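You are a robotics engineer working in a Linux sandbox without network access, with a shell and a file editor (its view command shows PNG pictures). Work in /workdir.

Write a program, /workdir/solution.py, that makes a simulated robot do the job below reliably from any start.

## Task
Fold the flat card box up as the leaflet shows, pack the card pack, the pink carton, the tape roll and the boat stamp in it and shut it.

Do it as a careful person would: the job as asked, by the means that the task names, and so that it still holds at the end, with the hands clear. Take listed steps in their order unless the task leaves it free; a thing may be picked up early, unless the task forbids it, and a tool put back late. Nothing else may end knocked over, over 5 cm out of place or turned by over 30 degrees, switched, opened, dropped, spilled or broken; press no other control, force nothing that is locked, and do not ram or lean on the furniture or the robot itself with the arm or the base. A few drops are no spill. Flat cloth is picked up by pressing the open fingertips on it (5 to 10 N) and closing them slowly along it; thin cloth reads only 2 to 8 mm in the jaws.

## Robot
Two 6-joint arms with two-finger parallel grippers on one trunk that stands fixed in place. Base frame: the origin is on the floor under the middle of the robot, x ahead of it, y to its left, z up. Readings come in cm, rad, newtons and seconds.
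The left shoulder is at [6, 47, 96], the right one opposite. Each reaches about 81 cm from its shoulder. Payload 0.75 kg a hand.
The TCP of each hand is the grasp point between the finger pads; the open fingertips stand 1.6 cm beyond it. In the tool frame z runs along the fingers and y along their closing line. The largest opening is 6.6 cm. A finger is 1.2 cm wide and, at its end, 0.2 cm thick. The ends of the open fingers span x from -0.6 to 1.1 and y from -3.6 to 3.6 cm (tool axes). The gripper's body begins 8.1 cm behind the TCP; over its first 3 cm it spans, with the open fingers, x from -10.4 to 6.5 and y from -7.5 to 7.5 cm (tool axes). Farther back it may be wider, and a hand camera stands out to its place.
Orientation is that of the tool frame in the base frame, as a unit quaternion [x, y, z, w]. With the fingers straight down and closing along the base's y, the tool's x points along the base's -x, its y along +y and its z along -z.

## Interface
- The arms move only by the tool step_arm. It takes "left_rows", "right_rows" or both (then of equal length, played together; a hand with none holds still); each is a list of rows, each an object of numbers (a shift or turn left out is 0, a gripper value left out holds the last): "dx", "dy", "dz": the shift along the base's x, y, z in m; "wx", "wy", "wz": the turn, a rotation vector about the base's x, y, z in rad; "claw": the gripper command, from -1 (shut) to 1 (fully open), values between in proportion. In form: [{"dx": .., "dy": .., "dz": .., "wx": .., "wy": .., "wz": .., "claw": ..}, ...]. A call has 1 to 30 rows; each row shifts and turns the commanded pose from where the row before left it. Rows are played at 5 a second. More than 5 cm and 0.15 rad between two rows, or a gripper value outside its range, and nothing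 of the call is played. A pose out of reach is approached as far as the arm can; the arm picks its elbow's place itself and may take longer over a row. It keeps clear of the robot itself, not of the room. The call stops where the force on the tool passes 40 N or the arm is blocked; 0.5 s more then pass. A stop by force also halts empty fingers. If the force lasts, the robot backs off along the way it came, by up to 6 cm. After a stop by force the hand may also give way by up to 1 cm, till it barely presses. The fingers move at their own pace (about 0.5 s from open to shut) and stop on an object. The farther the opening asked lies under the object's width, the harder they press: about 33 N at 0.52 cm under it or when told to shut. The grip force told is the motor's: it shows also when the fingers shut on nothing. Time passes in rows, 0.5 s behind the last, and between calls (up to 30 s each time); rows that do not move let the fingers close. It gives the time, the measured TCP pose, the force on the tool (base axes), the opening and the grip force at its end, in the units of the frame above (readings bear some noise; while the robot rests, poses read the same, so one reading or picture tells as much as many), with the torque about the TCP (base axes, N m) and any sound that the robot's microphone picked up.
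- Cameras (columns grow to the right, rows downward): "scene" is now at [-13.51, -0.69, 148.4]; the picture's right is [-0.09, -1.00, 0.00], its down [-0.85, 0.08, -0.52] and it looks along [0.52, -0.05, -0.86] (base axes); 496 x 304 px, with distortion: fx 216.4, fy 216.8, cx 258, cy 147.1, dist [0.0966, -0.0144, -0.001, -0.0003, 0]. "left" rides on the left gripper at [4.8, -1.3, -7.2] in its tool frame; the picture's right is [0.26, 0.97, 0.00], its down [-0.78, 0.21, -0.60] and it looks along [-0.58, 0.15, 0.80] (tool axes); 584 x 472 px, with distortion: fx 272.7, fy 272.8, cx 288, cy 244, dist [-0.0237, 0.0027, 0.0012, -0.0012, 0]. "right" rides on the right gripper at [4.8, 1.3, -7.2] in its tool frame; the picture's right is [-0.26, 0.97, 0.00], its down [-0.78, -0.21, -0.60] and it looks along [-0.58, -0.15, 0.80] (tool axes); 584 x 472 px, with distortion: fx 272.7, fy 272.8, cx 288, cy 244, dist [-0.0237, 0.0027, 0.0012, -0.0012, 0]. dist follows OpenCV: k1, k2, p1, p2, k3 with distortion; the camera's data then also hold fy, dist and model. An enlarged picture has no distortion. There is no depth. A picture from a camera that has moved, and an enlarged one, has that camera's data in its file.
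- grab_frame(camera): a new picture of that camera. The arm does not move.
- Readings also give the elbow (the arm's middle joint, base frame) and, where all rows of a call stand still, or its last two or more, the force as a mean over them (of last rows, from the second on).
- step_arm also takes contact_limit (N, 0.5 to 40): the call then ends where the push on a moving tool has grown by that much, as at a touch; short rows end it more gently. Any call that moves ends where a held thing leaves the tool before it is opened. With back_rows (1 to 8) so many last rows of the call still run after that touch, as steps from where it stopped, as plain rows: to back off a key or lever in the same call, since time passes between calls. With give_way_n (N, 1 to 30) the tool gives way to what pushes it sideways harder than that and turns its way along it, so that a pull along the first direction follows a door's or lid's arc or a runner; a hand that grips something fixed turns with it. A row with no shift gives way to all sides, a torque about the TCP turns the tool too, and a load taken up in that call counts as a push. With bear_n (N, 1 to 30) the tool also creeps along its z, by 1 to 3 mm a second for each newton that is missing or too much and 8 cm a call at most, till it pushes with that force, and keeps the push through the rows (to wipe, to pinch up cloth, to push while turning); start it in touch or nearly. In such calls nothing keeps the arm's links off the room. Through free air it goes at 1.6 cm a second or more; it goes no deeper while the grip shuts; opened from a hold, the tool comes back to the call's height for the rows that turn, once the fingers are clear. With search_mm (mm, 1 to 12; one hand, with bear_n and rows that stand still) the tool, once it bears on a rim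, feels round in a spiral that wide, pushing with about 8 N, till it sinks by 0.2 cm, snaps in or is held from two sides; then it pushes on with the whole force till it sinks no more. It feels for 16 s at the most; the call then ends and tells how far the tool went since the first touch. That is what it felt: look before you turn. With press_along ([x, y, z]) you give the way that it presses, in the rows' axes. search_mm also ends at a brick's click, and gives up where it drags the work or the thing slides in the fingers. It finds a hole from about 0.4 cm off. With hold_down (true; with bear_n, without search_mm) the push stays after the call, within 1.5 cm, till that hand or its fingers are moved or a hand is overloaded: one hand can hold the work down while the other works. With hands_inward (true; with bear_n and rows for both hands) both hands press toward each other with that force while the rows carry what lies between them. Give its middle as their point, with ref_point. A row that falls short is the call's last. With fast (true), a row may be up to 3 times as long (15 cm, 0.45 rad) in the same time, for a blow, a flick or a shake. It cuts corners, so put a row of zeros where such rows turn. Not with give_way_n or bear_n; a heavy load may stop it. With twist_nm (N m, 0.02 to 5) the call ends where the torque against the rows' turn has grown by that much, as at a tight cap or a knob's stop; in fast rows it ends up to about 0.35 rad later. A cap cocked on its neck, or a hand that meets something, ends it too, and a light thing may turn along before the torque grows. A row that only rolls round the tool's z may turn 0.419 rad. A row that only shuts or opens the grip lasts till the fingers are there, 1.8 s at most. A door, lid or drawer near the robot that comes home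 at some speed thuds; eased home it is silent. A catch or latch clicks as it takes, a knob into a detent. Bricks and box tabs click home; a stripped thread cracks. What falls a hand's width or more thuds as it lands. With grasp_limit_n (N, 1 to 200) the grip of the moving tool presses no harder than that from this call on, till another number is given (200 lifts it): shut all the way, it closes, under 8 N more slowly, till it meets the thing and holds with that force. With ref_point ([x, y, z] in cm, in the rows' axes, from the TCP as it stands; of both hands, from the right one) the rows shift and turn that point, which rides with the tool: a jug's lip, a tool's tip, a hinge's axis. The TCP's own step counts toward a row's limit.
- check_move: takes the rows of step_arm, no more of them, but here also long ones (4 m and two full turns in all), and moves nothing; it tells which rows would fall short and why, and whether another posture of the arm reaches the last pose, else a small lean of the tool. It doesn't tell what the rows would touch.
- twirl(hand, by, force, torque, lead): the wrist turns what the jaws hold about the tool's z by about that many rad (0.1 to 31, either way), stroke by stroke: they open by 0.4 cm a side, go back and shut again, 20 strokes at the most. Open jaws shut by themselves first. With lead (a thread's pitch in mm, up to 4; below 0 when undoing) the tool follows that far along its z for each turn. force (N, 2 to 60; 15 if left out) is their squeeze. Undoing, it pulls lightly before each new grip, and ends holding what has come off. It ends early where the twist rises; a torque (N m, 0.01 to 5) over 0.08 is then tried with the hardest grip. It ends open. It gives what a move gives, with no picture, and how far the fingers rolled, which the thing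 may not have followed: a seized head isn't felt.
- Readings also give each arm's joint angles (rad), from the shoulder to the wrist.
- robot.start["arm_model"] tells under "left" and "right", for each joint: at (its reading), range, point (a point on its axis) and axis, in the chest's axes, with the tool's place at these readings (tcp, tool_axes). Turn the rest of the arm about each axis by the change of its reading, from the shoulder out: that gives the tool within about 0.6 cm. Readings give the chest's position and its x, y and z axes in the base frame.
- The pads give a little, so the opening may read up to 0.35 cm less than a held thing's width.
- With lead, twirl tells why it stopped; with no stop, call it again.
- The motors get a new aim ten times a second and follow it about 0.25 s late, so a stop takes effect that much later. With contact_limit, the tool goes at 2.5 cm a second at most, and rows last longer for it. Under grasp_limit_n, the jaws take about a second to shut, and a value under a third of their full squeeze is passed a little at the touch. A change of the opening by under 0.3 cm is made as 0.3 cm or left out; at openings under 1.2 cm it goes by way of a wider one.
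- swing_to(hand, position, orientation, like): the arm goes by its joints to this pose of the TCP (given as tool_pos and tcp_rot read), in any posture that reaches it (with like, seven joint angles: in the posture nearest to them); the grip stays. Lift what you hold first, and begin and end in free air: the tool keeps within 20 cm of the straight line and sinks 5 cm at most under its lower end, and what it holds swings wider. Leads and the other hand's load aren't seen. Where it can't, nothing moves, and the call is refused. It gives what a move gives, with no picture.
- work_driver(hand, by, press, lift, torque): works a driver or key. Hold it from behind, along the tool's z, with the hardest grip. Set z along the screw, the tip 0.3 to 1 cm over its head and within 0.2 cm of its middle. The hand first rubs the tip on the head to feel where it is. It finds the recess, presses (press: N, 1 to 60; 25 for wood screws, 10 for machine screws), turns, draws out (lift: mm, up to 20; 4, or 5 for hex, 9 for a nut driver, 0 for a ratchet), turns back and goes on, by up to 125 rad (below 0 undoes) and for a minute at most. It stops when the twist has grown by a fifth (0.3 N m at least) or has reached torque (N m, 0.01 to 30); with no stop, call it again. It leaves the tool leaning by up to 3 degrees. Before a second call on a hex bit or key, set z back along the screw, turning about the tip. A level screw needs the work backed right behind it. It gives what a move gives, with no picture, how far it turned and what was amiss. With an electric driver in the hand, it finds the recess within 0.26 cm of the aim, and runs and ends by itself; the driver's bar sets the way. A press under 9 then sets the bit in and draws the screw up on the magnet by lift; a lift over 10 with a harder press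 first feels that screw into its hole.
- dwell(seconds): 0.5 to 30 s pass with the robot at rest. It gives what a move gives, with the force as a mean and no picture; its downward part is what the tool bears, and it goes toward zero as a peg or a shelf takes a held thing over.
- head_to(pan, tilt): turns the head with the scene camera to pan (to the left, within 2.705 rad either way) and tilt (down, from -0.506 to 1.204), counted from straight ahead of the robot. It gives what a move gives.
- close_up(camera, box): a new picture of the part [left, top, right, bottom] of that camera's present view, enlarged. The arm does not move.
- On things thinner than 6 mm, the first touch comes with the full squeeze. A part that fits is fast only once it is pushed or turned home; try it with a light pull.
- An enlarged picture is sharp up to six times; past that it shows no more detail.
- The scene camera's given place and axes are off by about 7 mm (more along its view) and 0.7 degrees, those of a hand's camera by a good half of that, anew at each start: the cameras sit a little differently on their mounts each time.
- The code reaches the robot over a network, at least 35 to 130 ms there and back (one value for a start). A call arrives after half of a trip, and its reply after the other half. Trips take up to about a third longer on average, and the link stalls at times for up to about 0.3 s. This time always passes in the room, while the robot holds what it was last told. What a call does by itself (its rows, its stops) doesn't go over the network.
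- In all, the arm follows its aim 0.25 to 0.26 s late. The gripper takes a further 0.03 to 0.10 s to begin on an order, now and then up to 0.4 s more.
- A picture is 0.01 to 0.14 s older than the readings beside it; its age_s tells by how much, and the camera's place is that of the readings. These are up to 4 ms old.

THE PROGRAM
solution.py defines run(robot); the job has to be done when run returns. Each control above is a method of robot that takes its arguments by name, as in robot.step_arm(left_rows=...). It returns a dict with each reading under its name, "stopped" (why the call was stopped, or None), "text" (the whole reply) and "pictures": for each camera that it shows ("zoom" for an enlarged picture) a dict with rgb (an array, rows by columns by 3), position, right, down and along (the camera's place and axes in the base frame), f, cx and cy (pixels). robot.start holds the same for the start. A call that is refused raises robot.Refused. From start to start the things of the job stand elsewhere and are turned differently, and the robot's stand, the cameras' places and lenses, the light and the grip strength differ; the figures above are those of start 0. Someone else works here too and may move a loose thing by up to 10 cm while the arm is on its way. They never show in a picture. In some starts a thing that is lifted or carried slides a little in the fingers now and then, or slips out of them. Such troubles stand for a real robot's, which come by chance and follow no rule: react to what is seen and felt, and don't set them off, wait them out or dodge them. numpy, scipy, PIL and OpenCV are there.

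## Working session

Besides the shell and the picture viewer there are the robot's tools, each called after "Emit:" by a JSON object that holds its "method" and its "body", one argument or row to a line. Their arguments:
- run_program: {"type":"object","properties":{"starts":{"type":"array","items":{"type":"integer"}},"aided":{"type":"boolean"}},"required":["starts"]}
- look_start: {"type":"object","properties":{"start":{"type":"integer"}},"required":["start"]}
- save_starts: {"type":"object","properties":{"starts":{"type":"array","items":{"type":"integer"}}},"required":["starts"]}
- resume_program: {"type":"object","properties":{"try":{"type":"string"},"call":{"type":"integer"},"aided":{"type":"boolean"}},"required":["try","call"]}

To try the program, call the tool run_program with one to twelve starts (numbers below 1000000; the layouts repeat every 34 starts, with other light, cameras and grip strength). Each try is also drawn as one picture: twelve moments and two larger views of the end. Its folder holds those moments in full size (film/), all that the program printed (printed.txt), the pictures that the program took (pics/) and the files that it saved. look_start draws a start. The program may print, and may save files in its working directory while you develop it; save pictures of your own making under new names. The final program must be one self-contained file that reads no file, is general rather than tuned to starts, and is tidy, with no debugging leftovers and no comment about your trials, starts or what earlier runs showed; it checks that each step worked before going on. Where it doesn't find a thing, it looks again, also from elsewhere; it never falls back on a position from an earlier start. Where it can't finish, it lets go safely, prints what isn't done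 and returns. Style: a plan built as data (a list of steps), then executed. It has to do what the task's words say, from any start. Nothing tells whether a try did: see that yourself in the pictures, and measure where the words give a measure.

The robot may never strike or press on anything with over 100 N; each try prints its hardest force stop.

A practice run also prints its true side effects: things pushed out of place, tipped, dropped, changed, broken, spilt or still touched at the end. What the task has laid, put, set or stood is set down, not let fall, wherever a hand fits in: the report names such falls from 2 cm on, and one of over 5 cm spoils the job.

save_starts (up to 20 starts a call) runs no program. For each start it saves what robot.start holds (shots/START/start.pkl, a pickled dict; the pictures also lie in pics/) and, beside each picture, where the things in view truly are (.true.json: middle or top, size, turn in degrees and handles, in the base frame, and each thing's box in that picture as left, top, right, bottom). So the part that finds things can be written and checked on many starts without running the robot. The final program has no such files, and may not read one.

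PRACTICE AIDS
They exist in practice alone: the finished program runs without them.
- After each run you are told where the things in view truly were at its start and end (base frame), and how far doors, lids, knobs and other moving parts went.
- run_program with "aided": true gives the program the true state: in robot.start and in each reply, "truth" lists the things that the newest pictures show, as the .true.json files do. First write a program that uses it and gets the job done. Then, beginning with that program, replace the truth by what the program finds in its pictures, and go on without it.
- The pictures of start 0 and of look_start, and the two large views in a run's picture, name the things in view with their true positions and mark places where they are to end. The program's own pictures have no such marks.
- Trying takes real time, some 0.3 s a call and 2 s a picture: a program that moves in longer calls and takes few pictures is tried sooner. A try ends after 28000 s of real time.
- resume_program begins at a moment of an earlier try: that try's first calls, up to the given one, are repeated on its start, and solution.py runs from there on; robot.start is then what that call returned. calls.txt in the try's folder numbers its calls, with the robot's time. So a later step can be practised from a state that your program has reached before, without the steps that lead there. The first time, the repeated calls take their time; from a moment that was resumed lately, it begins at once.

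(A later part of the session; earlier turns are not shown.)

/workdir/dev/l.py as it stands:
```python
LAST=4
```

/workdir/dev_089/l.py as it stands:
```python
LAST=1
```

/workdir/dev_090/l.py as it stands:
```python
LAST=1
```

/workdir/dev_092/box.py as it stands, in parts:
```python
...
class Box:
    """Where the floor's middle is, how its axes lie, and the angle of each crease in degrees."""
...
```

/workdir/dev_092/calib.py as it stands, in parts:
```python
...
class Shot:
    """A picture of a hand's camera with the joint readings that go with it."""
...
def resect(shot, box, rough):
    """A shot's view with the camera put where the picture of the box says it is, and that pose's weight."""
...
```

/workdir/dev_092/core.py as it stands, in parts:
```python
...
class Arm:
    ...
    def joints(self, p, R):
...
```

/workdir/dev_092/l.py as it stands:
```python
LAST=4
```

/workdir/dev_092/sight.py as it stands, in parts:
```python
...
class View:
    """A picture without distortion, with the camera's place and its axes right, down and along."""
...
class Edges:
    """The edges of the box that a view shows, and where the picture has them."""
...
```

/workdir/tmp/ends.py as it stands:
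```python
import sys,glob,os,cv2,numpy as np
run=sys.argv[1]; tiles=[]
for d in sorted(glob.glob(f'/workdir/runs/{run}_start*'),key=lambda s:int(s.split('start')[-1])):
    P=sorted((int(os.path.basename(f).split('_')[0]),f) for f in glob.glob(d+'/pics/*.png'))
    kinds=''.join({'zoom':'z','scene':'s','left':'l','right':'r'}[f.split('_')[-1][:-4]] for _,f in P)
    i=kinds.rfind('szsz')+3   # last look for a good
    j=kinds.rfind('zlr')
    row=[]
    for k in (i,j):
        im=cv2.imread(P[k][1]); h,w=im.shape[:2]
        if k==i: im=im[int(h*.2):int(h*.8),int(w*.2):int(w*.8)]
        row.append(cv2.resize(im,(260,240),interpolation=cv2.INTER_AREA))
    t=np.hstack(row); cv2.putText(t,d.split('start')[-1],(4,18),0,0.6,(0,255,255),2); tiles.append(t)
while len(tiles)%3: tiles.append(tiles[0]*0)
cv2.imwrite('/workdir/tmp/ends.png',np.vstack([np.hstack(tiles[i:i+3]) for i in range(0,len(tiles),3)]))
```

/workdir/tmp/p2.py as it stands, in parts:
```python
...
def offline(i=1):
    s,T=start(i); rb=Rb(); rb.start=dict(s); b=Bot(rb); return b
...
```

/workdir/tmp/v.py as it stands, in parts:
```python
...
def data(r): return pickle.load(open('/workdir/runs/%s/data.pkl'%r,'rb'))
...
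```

```bash
cd /workdir; ls runs/092_start209/pics | head -80 | tr '\n' ' '; cat dev/calib.py; python3 tmp/ends.py 092
```

```text
000_left.json 000_left.png 000_right.json 000_right.png 000_scene.json 000_scene.png 008_scene.json 008_scene.png 009_zoom.json 009_zoom.png 010_scene.json 010_scene.png 016_left.json 016_left.png 020_left.json 020_left.png 024_left.json 024_left.png 027_left.json 027_left.png 030_left.json 030_left.png 034_left.json 034_left.png 037_left.json 037_left.png 041_left.json 041_left.png 046_right.json 046_right.png 049_right.json 049_right.png 051_right.json 051_right.png 054_right.json 054_right.png 056_right.json 056_right.png 060_right.json 060_right.png 064_right.json 064_right.png 067_right.json 067_right.png 072_zoom.json 072_zoom.png 074_scene.json 074_scene.png 075_zoom.json 075_zoom.png 076_scene.json 076_scene.png 080_left.json 080_left.png 084_left.json 084_left.png 087_left.json 087_left.png 090_left.json 090_left.png 094_left.json 094_left.png 096_left.json 096_left.png 100_left.json 100_left.png 102_left.json 102_left.png 107_right.json 107_right.png 110_right.json 110_right.png 112_right.json 112_right.png 114_right.json 114_right.png 116_right.json 116_right.png 120_right.json 120_right.png 

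# ---------------------------------------------------------------- learning the errors of arms and cameras

ERRORS = np.r_[np.radians([1.5, 1, 1, 3, 2.5, 3]), 0.5, 0.4, 0.2, np.radians([0.5, 0.5]), [0.6] * 3, np.radians([0.4] * 3)]


class Shot:
    """A picture of a hand's camera with the joint readings that go with it."""

    def __init__(self, hand):
        self.hand, self.picture = hand, hand.bot.call("grab_frame", camera=hand.side)["pictures"][hand.side]
        self.q, self.opening, self.reading, self.other = hand.q, hand.opening, hand.reading, hand.bot.other(hand).balls
        self.plain = View(self.picture)

    def camera(self, errors):
        (p0, R0), (p, R) = self.reading, Arm(*self.hand.build, errors).pose(self.q)
        return p + R @ ((self.plain.position - p0) @ R0 + errors[11:14]), R @ turn(errors[14:]) @ R0.T @ self.plain.axes

    def view(self, margin=10):
        view, (p, R) = View(self.picture), self.hand.arm.pose(self.q)
        view.position, view.axes = self.camera(self.hand.errors)
        finger = np.array([(x, y, z) for xs, ys, z in (((-0.5, 1), (0, 0.3), 1.7), ((-1.6, 1.9), (0, 3.6), -4), ((-1.6, 1.9), (0,), -6))
                           for x in xs for y in ys])
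        for side in (1, -1):
            view.hide(p + ((finger + (0, self.opening / 2, 0)) * (1, side, 1)) @ R.T, margin)
        view.hide_spheres(self.other)
        return view


def fit_camera(view, box, reaches=(50, 35, 22, 12, 6, 4, 3), spread=(1.5, 0.06)):
    """Move a view's camera till the box lies as in its picture. Returns the share of edges found, and the information."""
    position, axes, x = view.position, view.axes, np.zeros(6)

    def pose(x):
        return position + x[:3], turn(x[3:]) @ axes

    for reach in reaches:
        edges = Edges(view, box).match(reach)
        x, information = solve(lambda x: edges.misses(box, pose(x)), x, np.diag(np.repeat(spread, 3) ** -2.0),
                               0.15 * edges.weight, max(1, reach / 2.5), 2)
        view.position, view.axes = pose(x)
    return (edges.weight * (np.abs(edges.misses(box)) < 1.5)).sum() / max(80, len(edges.weight)), information


def shown_share(pose, dots):
    """Roughly which share of these points a hand's camera shows clear of the fingers."""
    q = (dots - pose[0]) @ pose[1] - (4.8, 0, -7.2)
    depth = np.maximum(q @ (-0.58, 0, 0.81), 1e-3)
    down = q @ (-0.81, 0, -0.58) / depth
    return ((np.abs(q[:, 1]) < depth) & (down > -0.85) & (down < 0.1)).mean()


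def viewpoints(hand, box, count):
    """Poses, as unlike each other as may be, from which the hand's camera shows most of the box."""
    random, dots, keep, found = np.random.default_rng(0), box.dots(), Keep([box]), []
    toward = unit((hand.arm.shoulder - box.middle) * (1, 1, 0))
    for _ in range(4000):
        place = box.middle + 9 * toward + random.uniform((-12, -12, 7), (12, 12, 14))
        pose = at(place, leaning(heading(random.uniform(0, 360)), heading(random.uniform(0, 360)) * random.uniform(0, 48)), OPEN)
        if shown_share(pose, dots) > 0.65 and strain(hand, pose, keep, True)[0] < 0.2:
            found.append(pose)
    if len(found) < count:
        raise Trouble(f"the {hand.side} hand finds no view of the box")
    qs = np.array([hand.arm.joints(*pose[:2]) for pose in found]) * (3, 2, 2, 1, 1.5, 0.7)
    chosen = [int(qs[:, 5].argmin())]
    while len(chosen) < count:
        chosen.append(int(np.linalg.norm(qs[:, None] - qs[chosen], axis=2).min(1).argmax()))
    return [found[i] for i in sorted(chosen, key=lambda i: qs[i, 5])]


def resect(shot, box, rough):
    """A shot's view with the camera put where the picture of the box says it is, and that pose's weight."""
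    view = shot.view(25 if rough else 10)
    if rough:
        seen = search_box(view, box, 7, range(-12, 13, 2))
        F = box.axes @ seen.axes.T
        view.position, view.axes = box.middle + F @ (view.position - seen.middle), F @ view.axes
    share, information = fit_camera(view, box, (35, 22, 12, 6, 4, 3) if rough else (12, 6, 4, 3))
    scatter = np.linalg.inv(information) + np.diag(np.repeat((0.05, 0.002), 3) ** 2)
    return share, view, np.linalg.cholesky(np.linalg.inv(scatter)).T


def fit_hands(hands, shots, box):
    """Find both hands' errors and the box's true place from their pictures of it.

    Returns the box, and the least number of one hand's pictures that agree with the result.
    """
    size = len(ERRORS)
    for rough in (True, False, False):
        fits = [(shot, view, whiten) for shot in shots for share, view, whiten in [resect(shot, box, rough)] if share > 0.55]
        if len(fits) < 6:
            return box, 0

        def misses(x):
            F, rows = about(UP, x[-1]), []
            for shot, view, whiten in fits:
                position, axes = shot.camera(x[hands.index(shot.hand) * size:][:size])
                seen = box.middle + (x[-3], x[-2], 0) + F @ (view.position - box.middle)
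                rows.append(whiten @ np.r_[position - seen, rotvec(axes @ (F @ view.axes).T)])
            return np.concatenate(rows)

        x = np.concatenate([hand.errors for hand in hands] + [np.zeros(3)])
        for noise in (50, 10, 3):
            x, _ = solve(misses, x, np.diag(np.r_[ERRORS, ERRORS, 3, 3, 3] ** -2), noise ** 2, noise, 2)
        agreeing = [shot.hand for (shot, _, _), miss in zip(fits, np.abs(misses(x)).reshape(-1, 6)) if miss.max() < 4]
        log('   calib', len(fits), len(agreeing), x[-3:])  # dbg
        for k, hand in enumerate(hands):
            hand.correct(x[k * size:][:size])
        box = box.moved(box.middle + (x[-3], x[-2], 0), box.yaw + x[-1])
    return box, min(agreeing.count(hand) for hand in hands)
```

View /workdir/runs/092_start209/film.png

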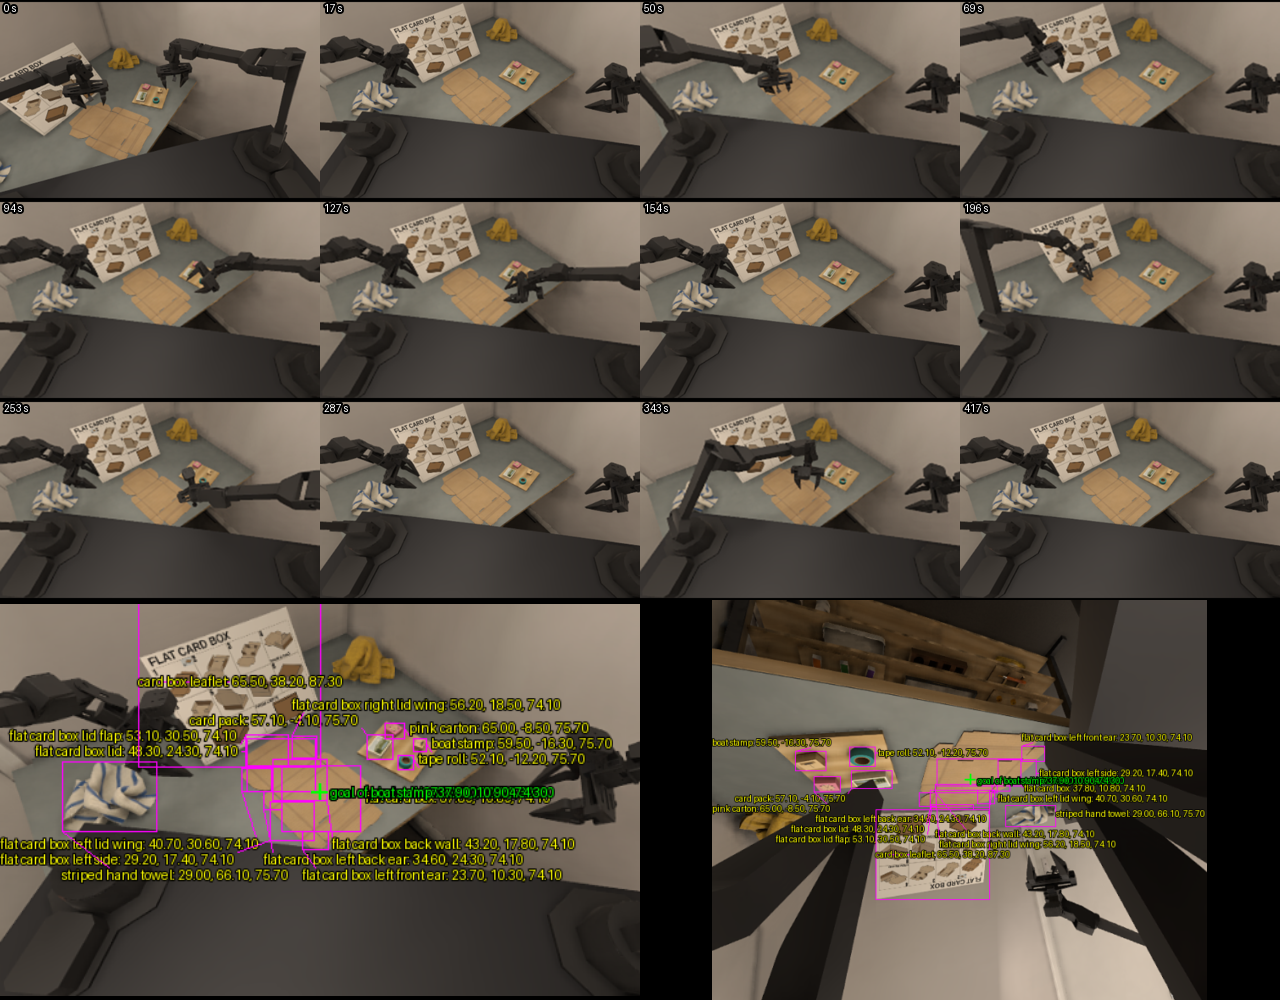

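```bash
cd /workdir; echo LAST=-1 > dev/l.py; ./bx.sh l; cat runs/092_start209/calls.txt | sed -n '1,12p' | cut -c1-120; grep -n "def solve" -A22 dev/sight.py
```

```text
1 6.6 s step_arm
2 7.5 s step_arm
3 14.1 s step_arm
4 15.5 s step_arm
5 16.8 s head_to
6 16.8 s grab_frame
7 17.1 s close_up
8 17.3 s grab_frame
9 24.3 s step_arm
10 30.9 s step_arm
11 32.4 s step_arm
12 32.5 s grab_frame
164:def solve(misses, x, prior, weight, noise, rounds=3):
165-    """Robust least squares. `prior` is the information matrix that holds x to zero."""
166-    for _ in range(rounds):
167-        e = misses(x)
168-        J = np.array([(misses(x + d) - e) / 1e-4 for d in np.eye(len(x)) * 1e-4]).T
169-        for _ in range(2):
170-            w = weight / noise ** 2 / (1 + (e / noise) ** 2) ** 1.5
171-            information = J.T @ (J * w[:, None]) + prior
172-            step = -np.linalg.solve(information, J.T @ (w * e) + prior @ x)
173-            x, e = x + step, e + J @ step
174-    return x, information
175-
176-
177-def grid(middle, half, step, height):
178-    """Points of a level square about the middle, as the rows (x) and columns (y) of a picture from above."""
179-    line = np.arange(-half, half + step / 2, step)
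180-    return np.stack(np.broadcast_arrays(middle[0] + line[:, None], middle[1] + line, height), -1)
181-
182-
183-def best_place(evidence, cells, outlines, yaws, within, rim=1.5):
184-    """Where (within so many cm of the cells' middle) and at which yaw a shape covers the most evidence and has the least about its rim.
185-
186-    `outlines(yaw)` gives the shape's polygons about the origin.
```

Emit:
{"method": "run_program", "body": {
  "starts": [209],
  "aided": true
}}

```text
start 209: the program ran to its end; ended at 416 s after 151 calls; force stops 0; side effects: none; picture: runs/093_start209/film.png
truly, at the start (base frame, cm): flat card box middle [37.8, 10.8, 74.1], turned -38.0 degrees; card pack middle [57.1, -4.1, 75.7], turned -25.0 degrees; flat card box inside top [37.9, 10.9, 74.3], turned -38.0 degrees; pink carton middle [65.0, -8.5, 75.7], turned -36.0 degrees; tape roll middle [52.1, -12.2, 75.7], turned 151.0 degrees; boat stamp middle [59.5, -16.3, 75.7], turned -19.0 degrees; flat card box back wall middle [43.2, 17.8, 74.1], turned to -0.0 degrees (shut 90.0, open 0.0); flat card box left back ear middle [34.6, 24.3, 74.1], turned to 0.0 degrees (shut 90.0, open 0.0); flat card box left side middle [29.2, 17.4, 74.1], turned to 0.0 degrees (shut 90.0, open 0.0); flat card box lid middle [48.3, 24.3, 74.1], turned to -0.0 degrees (shut 90.0, open 0.0); flat card box front wall middle [32.4, 3.8, 74.1], turned to -0.0 degrees (shut 90.0, open 0.0); flat card box right back ear middle [51.7, 11.1, 74.1], turned to 0.0 degrees (shut 90.0, open 0.0); flat card box right side middle [46.3, 4.2, 74.1], turned to 0.0 degrees (shut 90.0, open 0.0); flat card box left lid wing middle [40.7, 30.6, 74.1], turned to 0.0 degrees (shut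 90.0, open 0.0); flat card box left front ear middle [23.7, 10.3, 74.1], turned to -0.0 degrees (shut 90.0, open 0.0); flat card box wall top middle [30.8, 1.9, 74.1], turned to -0.0 degrees (shut 90.0, open 0.0)
truly, at the end (base frame, cm): flat card box middle [37.8, 10.8, 74.1], turned -38.0 degrees; card pack middle [57.1, -4.1, 75.7], turned -25.0 degrees; flat card box inside top [37.9, 10.9, 74.3], turned -38.0 degrees; pink carton middle [65.0, -8.5, 75.7], turned -36.0 degrees; tape roll middle [52.1, -12.2, 75.7], turned 151.0 degrees; boat stamp middle [59.5, -16.3, 75.7], turned -19.0 degrees; flat card box left lid wing middle [40.7, 30.6, 74.1], turned to 0.0 degrees (shut 90.0, open 0.0); flat card box left back ear middle [34.6, 24.3, 74.1], turned to 0.0 degrees (shut 90.0, open 0.0); flat card box left side middle [29.2, 17.4, 74.1], turned to 0.0 degrees (shut 90.0, open 0.0); flat card box lid middle [48.3, 24.3, 74.1], turned to -0.0 degrees (shut 90.0, open 0.0); flat card box back wall middle [43.2, 17.8, 74.1], turned to -0.0 degrees (shut 90.0, open 0.0); flat card box lid flap middle [53.1, 30.5, 74.1], turned to 0.0 degrees (shut 90.0, open 0.0); flat card box left front ear middle [23.7, 10.3, 74.1], turned to -0.0 degrees (shut 90.0, open 0.0); striped hand towel middle [29.0, 66.1, 75.7], its own corners [[32.5, 55.5, 74.3], [21.1, 64.1, 74.1], [29.4, 71.5, 79.1], [36.8, 68.2, 74.1]], 36% lying open; card box leaflet middle [65.5, 38.2, 87.3], turned -44.0 degrees; flat card box right lid wing middle [56.2, 18.5, 74.1], turned to 0.0 degrees (shut 90.0, open 0.0)
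truly, parts that move: flat card box back wall turns from 90 (shut) to 0 (open) degrees: -0 at the start, -0 to -0 on the way, -0 at the end; flat card box left back ear turns from 90 (shut) to 0 (open) degrees: 0 at the start, 0 to 0 on the way, 0 at the end; flat card box left side turns from 90 (shut) to 0 (open) degrees: 0 at the start, 0 to 0 on the way, 0 at the end; flat card box lid turns from 90 (shut) to 0 (open) degrees: -0 at the start, -0 to -0 on the way, -0 at the end; flat card box front wall turns from 90 (shut) to 0 (open) degrees: -0 at the start, -0 to -0 on the way, -0 at the end; flat card box right back ear turns from 90 (shut) to 0 (open) degrees: 0 at the start, 0 to 0 on the way, 0 at the end; flat card box right side turns from 90 (shut) to 0 (open) degrees: 0 at the start, 0 to 0 on the way, 0 at the end; flat card box left lid wing turns from 90 (shut) to 0 (open) degrees: 0 at the start, 0 to 0 on the way, 0 at the end
Letting go: the pictures of the flat box don't agree.
Letting go: the pictures of the flat box don't agree.
Letting go: the pictures of the flat box don't agree.
Not done: draw the board with the goods out of the way; lift the right side; lift the left side; stand up the right side; stand up the left side; fold in the right front ear; fold in the left back ear; fold in the left front ear; fold in the right back ear; square up the left side; crease the front wall's top; lift the front wall; stand up the front wall; roll the front wall and lock its tabs; raise the back wall; bend the left lid wing; bend the right lid wing; crease the left lid wing; crease the right lid wing; bend the lid flap; draw the board with the goods nearer; pack the card pack; pack the pink carton; pack the tape roll; pack the boat stamp; set the goods clear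 of the lid; shut the lid; press the lid home
```

View /workdir/tmp/ends.png

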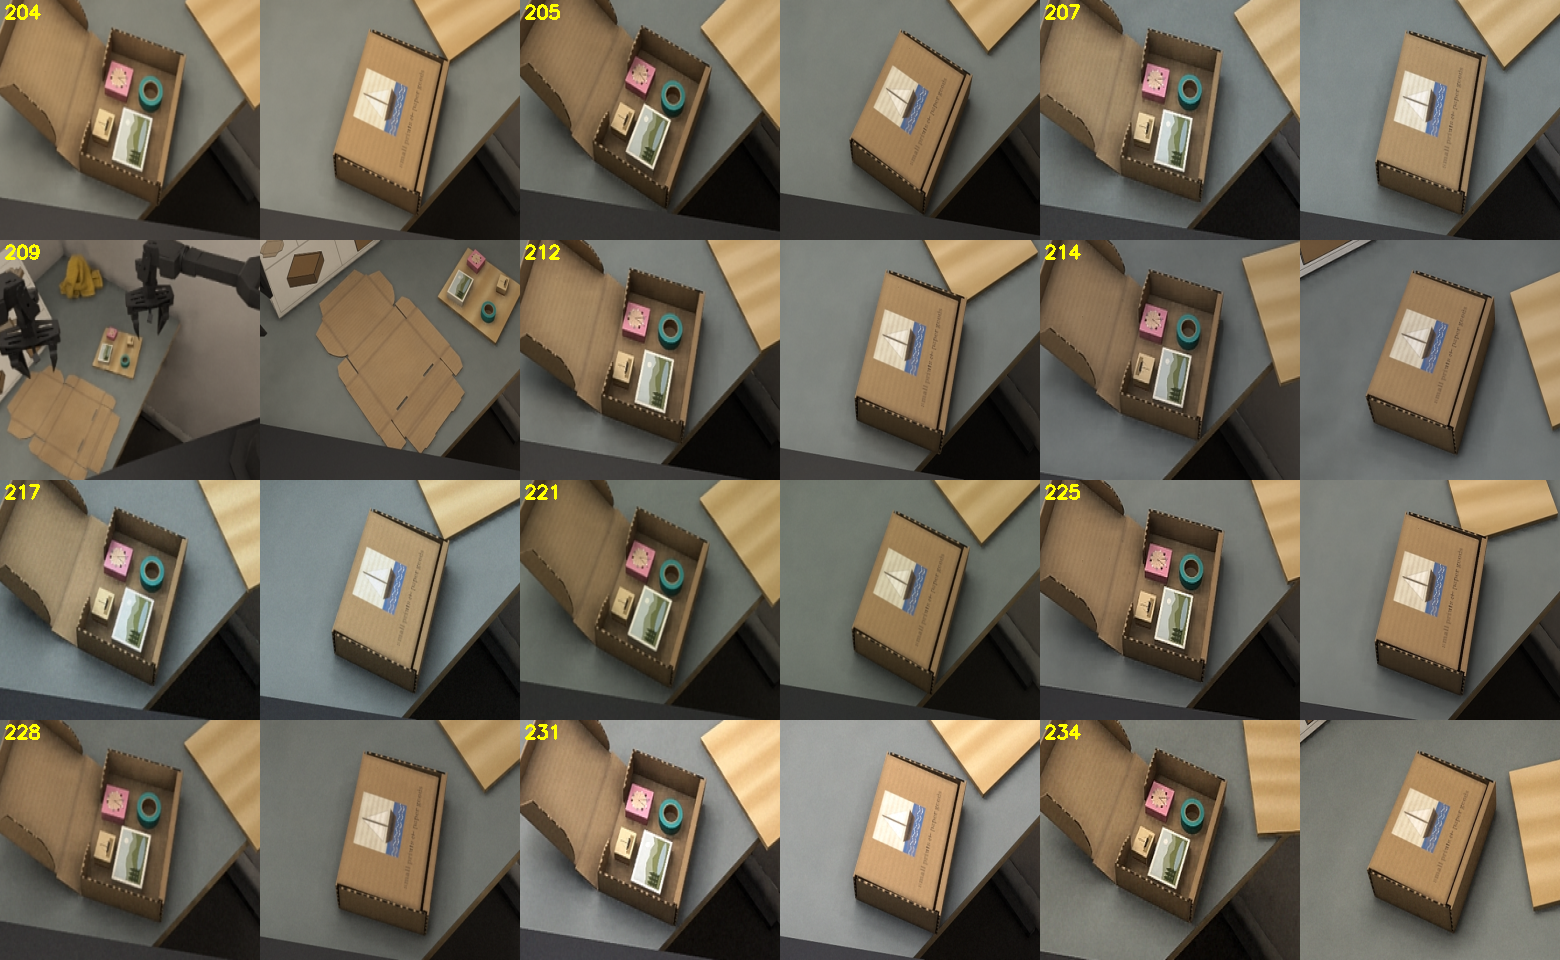

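```bash
cd /workdir; cat runs/093_start209/log.txt | head -30; sed -n 1,163p dev/sight.py
```

```text
   blank [36.33 10.35 74.14] -38.389457022094696 0.7987757590989912
   wall 74.75 0.24795966
   calib 10 10 [1.79 0.5  0.58]
   calib 10 10 [ 0.05 -0.12 -0.05]
   calib 10 10 [-0.   -0.01  0.  ]
  TROUBLE the pictures of the flat box don't agree
   blank [36.33 10.35 74.14] -38.39893275728768 0.7988674986757929
   wall 74.75 0.24595432
   calib 10 10 [1.5  0.56 0.87]
   calib 11 11 [ 0.07 -0.1  -0.06]
   calib 11 11 [-0. -0.  0.]
  TROUBLE the pictures of the flat box don't agree
   blank [36.33 10.35 74.14] -38.392967034388505 0.7991642482775395
   wall 74.75 0.24576521
   calib 10 10 [1.48 0.52 0.83]
   calib 11 11 [ 0.09 -0.07 -0.06]
   calib 11 11 [-0.02 -0.01  0.02]
  TROUBLE the pictures of the flat box don't agree
end 356 cpu 15 {'step_arm': (88, 288), 'head_to': (3, 7), 'grab_frame': (54, 45), 'close_up': (6, 3)}


# ---------------------------------------------------------------- pictures, and fitting the box to them

class View:
    """A picture without distortion, with the camera's place and its axes right, down and along."""

    def __init__(self, picture):
        self.f, self.centre = picture["f"], np.array([picture["cx"], picture["cy"]])
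        self.position = np.array(picture["position"], float)
        self.axes = Rotation.from_matrix(np.stack([picture[key] for key in ("right", "down", "along")], 1)).as_matrix()
        rgb = np.asarray(picture["rgb"], np.float32)
        if "dist" in picture:
            K = np.array([[self.f, 0, self.centre[0]], [0, picture["fy"], self.centre[1]], [0, 0, 1]])
            plain = np.array([[self.f, 0, self.centre[0]], [0, self.f, self.centre[1]], [0, 0, 1]])
            rgb = cv2.undistort(rgb, K, np.array(picture["dist"], float), None, plain)
        self.rgb = cv2.GaussianBlur(rgb, (0, 0), 0.7)
        self.clear = np.zeros(rgb.shape[:2], np.uint8)
        self.clear[3:-3, 3:-3] = 1
        red, blue, bright = self.rgb[..., 0], self.rgb[..., 2], self.rgb.sum(2)
        light = np.percentile(bright, 90)
        warm = (red - blue) / (bright + 0.3 * light) / 0.14
        grey = (bright > 0.45 * light) & (warm < 0.5)
        self.table = np.median(self.rgb[grey], 0) if grey.any() else np.full(3, light / 4)
        self.warm = np.float32((red / self.table[0] - blue / self.table[2]) / ((bright + 0.3 * light) / self.table.sum()) / 0.34)
        self.shade = np.log(red + 0.03 * light)

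    def project(self, points, pose=None):
        position, axes = pose or (self.position, self.axes)
        q = (points - position) @ axes
        return self.f * q[..., :2] / np.maximum(q[..., 2:], 0.5) + self.centre

    def hide(self, points, margin):
        """Leave out the part of the picture that a convex body covers."""
        hull = cv2.convexHull(np.clip(self.project(points), -3000, 3000).astype(np.int32))
        cv2.fillConvexPoly(self.clear, hull, 0)
        cv2.polylines(self.clear, [hull], True, 0, 2 * margin)

    def hide_spheres(self, spheres):
        depths = (spheres[:, :3] - self.position) @ self.axes[:, 2]
        for pixel, radius, depth in zip(self.project(spheres[:, :3]), spheres[:, 3], depths):
            if depth > 2 * radius:
                cv2.circle(self.clear, tuple(map(int, pixel)), int((1.1 * radius + 0.4) * self.f / depth), 0, -1)


def pick(image, pixels):
    if not pixels.size:
        return np.zeros(pixels.shape[:-1], image.dtype)
    return cv2.remap(image, pixels.astype(np.float32), None, cv2.INTER_LINEAR)


def open_to(view, points):
    """Which of these points the view shows, past the deck and what has been left out."""
    rays = points - view.position
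    slope = rays[..., 0] / np.minimum(rays[..., 2], -1e-6)
    past = np.minimum(*(points[..., 0] + slope * np.maximum(0, z - points[..., 2]) for z in (DECK_Z, TABLE + 2.5)))
    return (pick(view.clear, view.project(points)) > 0) & (past > DECK_X + 1.3) & (rays @ view.axes[:, 2] > 2)


def rims():
    """Points along the edges of each panel: place, outward direction, edge number, and the crease it lies on."""
    found, number = {}, 0
    for name, (_, _, _, outline) in PANELS.items():
        loops = [outline]
        if name == "floor":
            loops += [np.c_[oblong(u, u + 3.75, -6.25, -5.75), np.zeros(4)][::-1] for u in (-6.55, 2.8)]
        sense = np.sign(cv2.contourArea(outline[:, :2].astype(np.float32), True))
        rows = []
        for a, b in (pair for loop in loops for pair in zip(loop, np.roll(loop, -1, 0))):
            length, number = np.linalg.norm(b - a), number + 1
            out = sense * cross(b - a, UP) / length
            for t in np.arange(0.35, length - 0.3, 0.45):
                point = a + (b - a) * t / length
                beyond = tuple(map(float, (point + 0.02 * out)[:2]))
                joined = [other for other, panel in PANELS.items() if (panel[0] == name or other == PANELS[name][0])
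                          and cv2.pointPolygonTest(panel[3][:, :2].astype(np.float32), beyond, False) > 0]
                crease = -1 if not joined else CREASES.index(name if joined[0] == PANELS[name][0] else joined[0])
                rows.append(np.r_[point, out, number, crease])
        found[name] = np.array(rows)
    return found


RIMS = rims()
FACES = {name: cv2.fillPoly(np.zeros((900, 600), np.uint8), [np.int32(np.round(panel[3][:, :2] * 20 + (300, 340)))], 1)
         for name, panel in PANELS.items()}


def crossings(places, origin, points):
    """For each panel, how far along the ray from the origin to each point it is met (1 is at the point)."""
    met = []
    for name, (R, t) in places.items():
        o, d = (origin - t) @ R, (points - origin) @ R
        s = -o[2] / np.where(np.abs(d[:, 2]) < 1e-9, 1e-9, d[:, 2])
        cell = np.clip((o[:2] + s[:, None] * d[:, :2]) * 20 + (300.5, 340.5), 0, (599, 899)).astype(int)
        met.append(np.where((FACES[name][cell[:, 1], cell[:, 0]] > 0) & (s > 0), s, np.inf))
    return np.array(met)


class Edges:
    """The edges of the box that a view shows, and where the picture has them."""

    def __init__(self, view, box):
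        self.view, self.local = view, {}
        places = {name: box.place(name) for name in PANELS}
        bent = np.r_[[abs(box.angles[name]) > 50 for name in CREASES], True]
        rows, owners = [], []
        for k, (name, (R, t)) in enumerate(places.items()):
            rim = RIMS[name][bent[RIMS[name][:, 7].astype(int)]].copy()
            rim[:, 2] = np.sign((view.position - t) @ R[:, 2]) * CARD / 2
            rows.append(np.c_[rim, rim[:, :3] @ R.T + t, rim[:, 3:6] @ R.T, np.tile(R[:, 2], (len(rim), 1))])
            owners += [k] * len(rim)
        rows, owners = np.vstack(rows), np.array(owners)
        points, out, normal = rows[:, 8:11], rows[:, 11:14], rows[:, 14:17]
        rays = points - view.position
        distance = np.linalg.norm(rays, axis=1)
        pixels = view.project(points)
        tangent = view.project(points + 0.05 * np.cross(normal, out)) - pixels
        across = tangent[:, ::-1] * (1, -1) / (np.linalg.norm(tangent, axis=1, keepdims=True) + 1e-9)
        across *= np.sign(((view.project(points + 0.05 * out) - pixels) * across).sum(1))[:, None]
        met = crossings(places, view.position, points)
        met[owners, np.arange(len(owners))] = np.inf
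        seen = (met.min(0) > 1 - 0.25 / distance) & (np.abs((rays * normal).sum(1)) > 0.12 * distance) & open_to(view, points[None])[0]
        beside = points + (across @ view.axes[:, :2].T) * 0.22
        free = np.isinf(crossings(places, view.position, beside).min(0))
        rows[free & ((rays * out).sum(1) < 0), 2] *= -1
        self.free, self.owners, self.local, self.number = free[seen], owners[seen], rows[seen, :3], rows[seen, 6]
        self.pixels, self.across = view.project(self.points(box)), across[seen]

    def points(self, box):
        places = [box.place(name) for name in PANELS]
        R, t = np.array([p[0] for p in places])[self.owners], np.array([p[1] for p in places])[self.owners]
        return np.einsum("nij,nj->ni", R, self.local) + t

    def strengths(self, reach):
        """How much each pixel on a line across each edge looks like that edge."""
        offsets = np.arange(-reach - 2, reach + 3)
        lines = self.pixels[:, None] + offsets[None, :, None] * self.across[:, None]
        warm, shade, clear = (pick(image, lines) for image in (self.view.warm, self.view.shade, self.view.clear))

        def step(a):
            return (a[:, :-4] + 2 * a[:, 1:-3] - 2 * a[:, 3:-1] - a[:, 4:]) / 3

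        carded = np.clip(2 * warm[:, :-4], 0, 1) * clear[:, :-4] * clear[:, 4:]
        return carded * np.tanh(2 * np.where(self.free[:, None], np.maximum(0, step(warm) + 0.2 * step(shade)),
                                             1.5 * np.abs(step(shade))))

    def match(self, reach):
        """Find each edge within `reach` pixels of where it is expected."""
        raw = self.strengths(reach)
        pooled = raw.copy()
        for shift in (-1, 1):
            pooled += 0.5 * np.roll(raw, shift, 0) * (np.roll(self.number, shift) == self.number)[:, None]
        offsets = np.arange(-reach, reach + 1)
        best = np.clip((pooled * np.exp(-0.5 * (offsets / reach) ** 2)).argmax(1), 1, 2 * reach - 1)
        a, b, c = (pooled[np.arange(len(best)), best + i] for i in (-1, 0, 1))
        self.found = offsets[best] + np.clip(0.5 * (a - c) / np.minimum(a - 2 * b + c, -1e-6), -1, 1)
        self.weight = np.clip(b - 0.15, 0, 1)
        return self

    def misses(self, box, pose=None):
        return ((self.view.project(self.points(box), pose) - self.pixels) * self.across).sum(1) - self.found
```

```bash
cd /workdir; cat > tmp/c9.py <<'E'
exec(open('/workdir/tmp/p2.py').read())
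from PIL import Image
def shots_of(run,k=0):
    d=[d for d in data(run) if d['tag']=='shots'][k]; b=offline(); S=[]
    for side,pic,reading,opening,other in d['data']:
        s=Shot.__new__(Shot); s.hand=getattr(b,side); s.picture,s.reading,s.opening,s.other=pic,reading,opening,other; s.q=s.hand.motors.joints(*reading); s.plain=View(pic); S.append(s)
    return b,S,Box(*d['box'])
if sys.argv[1:] and sys.argv[1]!='x':
    b,S,box=shots_of(sys.argv[1]); ims=[]
    for s in S:
        share,v,_=resect(s,box,True); print(s.hand.side,'%.2f'%share,v.table.round(),'light',np.percentile(v.rgb.sum(2),90).round())
        im=np.uint8(np.clip(v.rgb,0,255)).copy()
        for p in Edges(v,box).pixels: cv2.circle(im,tuple(map(int,p)),1,(0,255,0),-1)
        w=np.uint8(np.clip(v.warm*128+64,0,255))
        ims.append(np.vstack([cv2.resize(im,(240,194),interpolation=cv2.INTER_AREA),cv2.resize(np.dstack([w]*3),(240,194),interpolation=cv2.INTER_AREA)]))
    Image.fromarray(np.vstack([np.hstack(ims[:8]),np.hstack(ims[8:16])])).save('/workdir/tmp/q2.png')
E
python3 tmp/c9.py 093_start209
```

```text
left 0.04 [129. 144. 122.] light 435.0
left 0.22 [137. 146. 130.] light 455.0
left 0.00 [144. 149. 126.] light 449.0
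left 0.80 [125. 157. 146.] light 487.0
left 0.00 [136. 141. 115.] light 411.0
left 0.10 [135. 145. 126.] light 448.0
left 0.00 [146. 151. 126.] light 453.0
left 0.57 [140. 158. 138.] light 500.0
right 0.86 [141. 140. 132.] light 527.0
right 0.82 [105. 112. 106.] light 401.0
right 0.92 [111. 119. 112.] light 422.0
right 0.93 [120. 120. 112.] light 419.0
right 0.89 [109. 116. 110.] light 422.0
right 0.87 [122. 126. 119.] light 442.0
right 0.93 [106. 113. 108.] light 417.0
right 0.94 [102. 105.  99.] light 396.0
```

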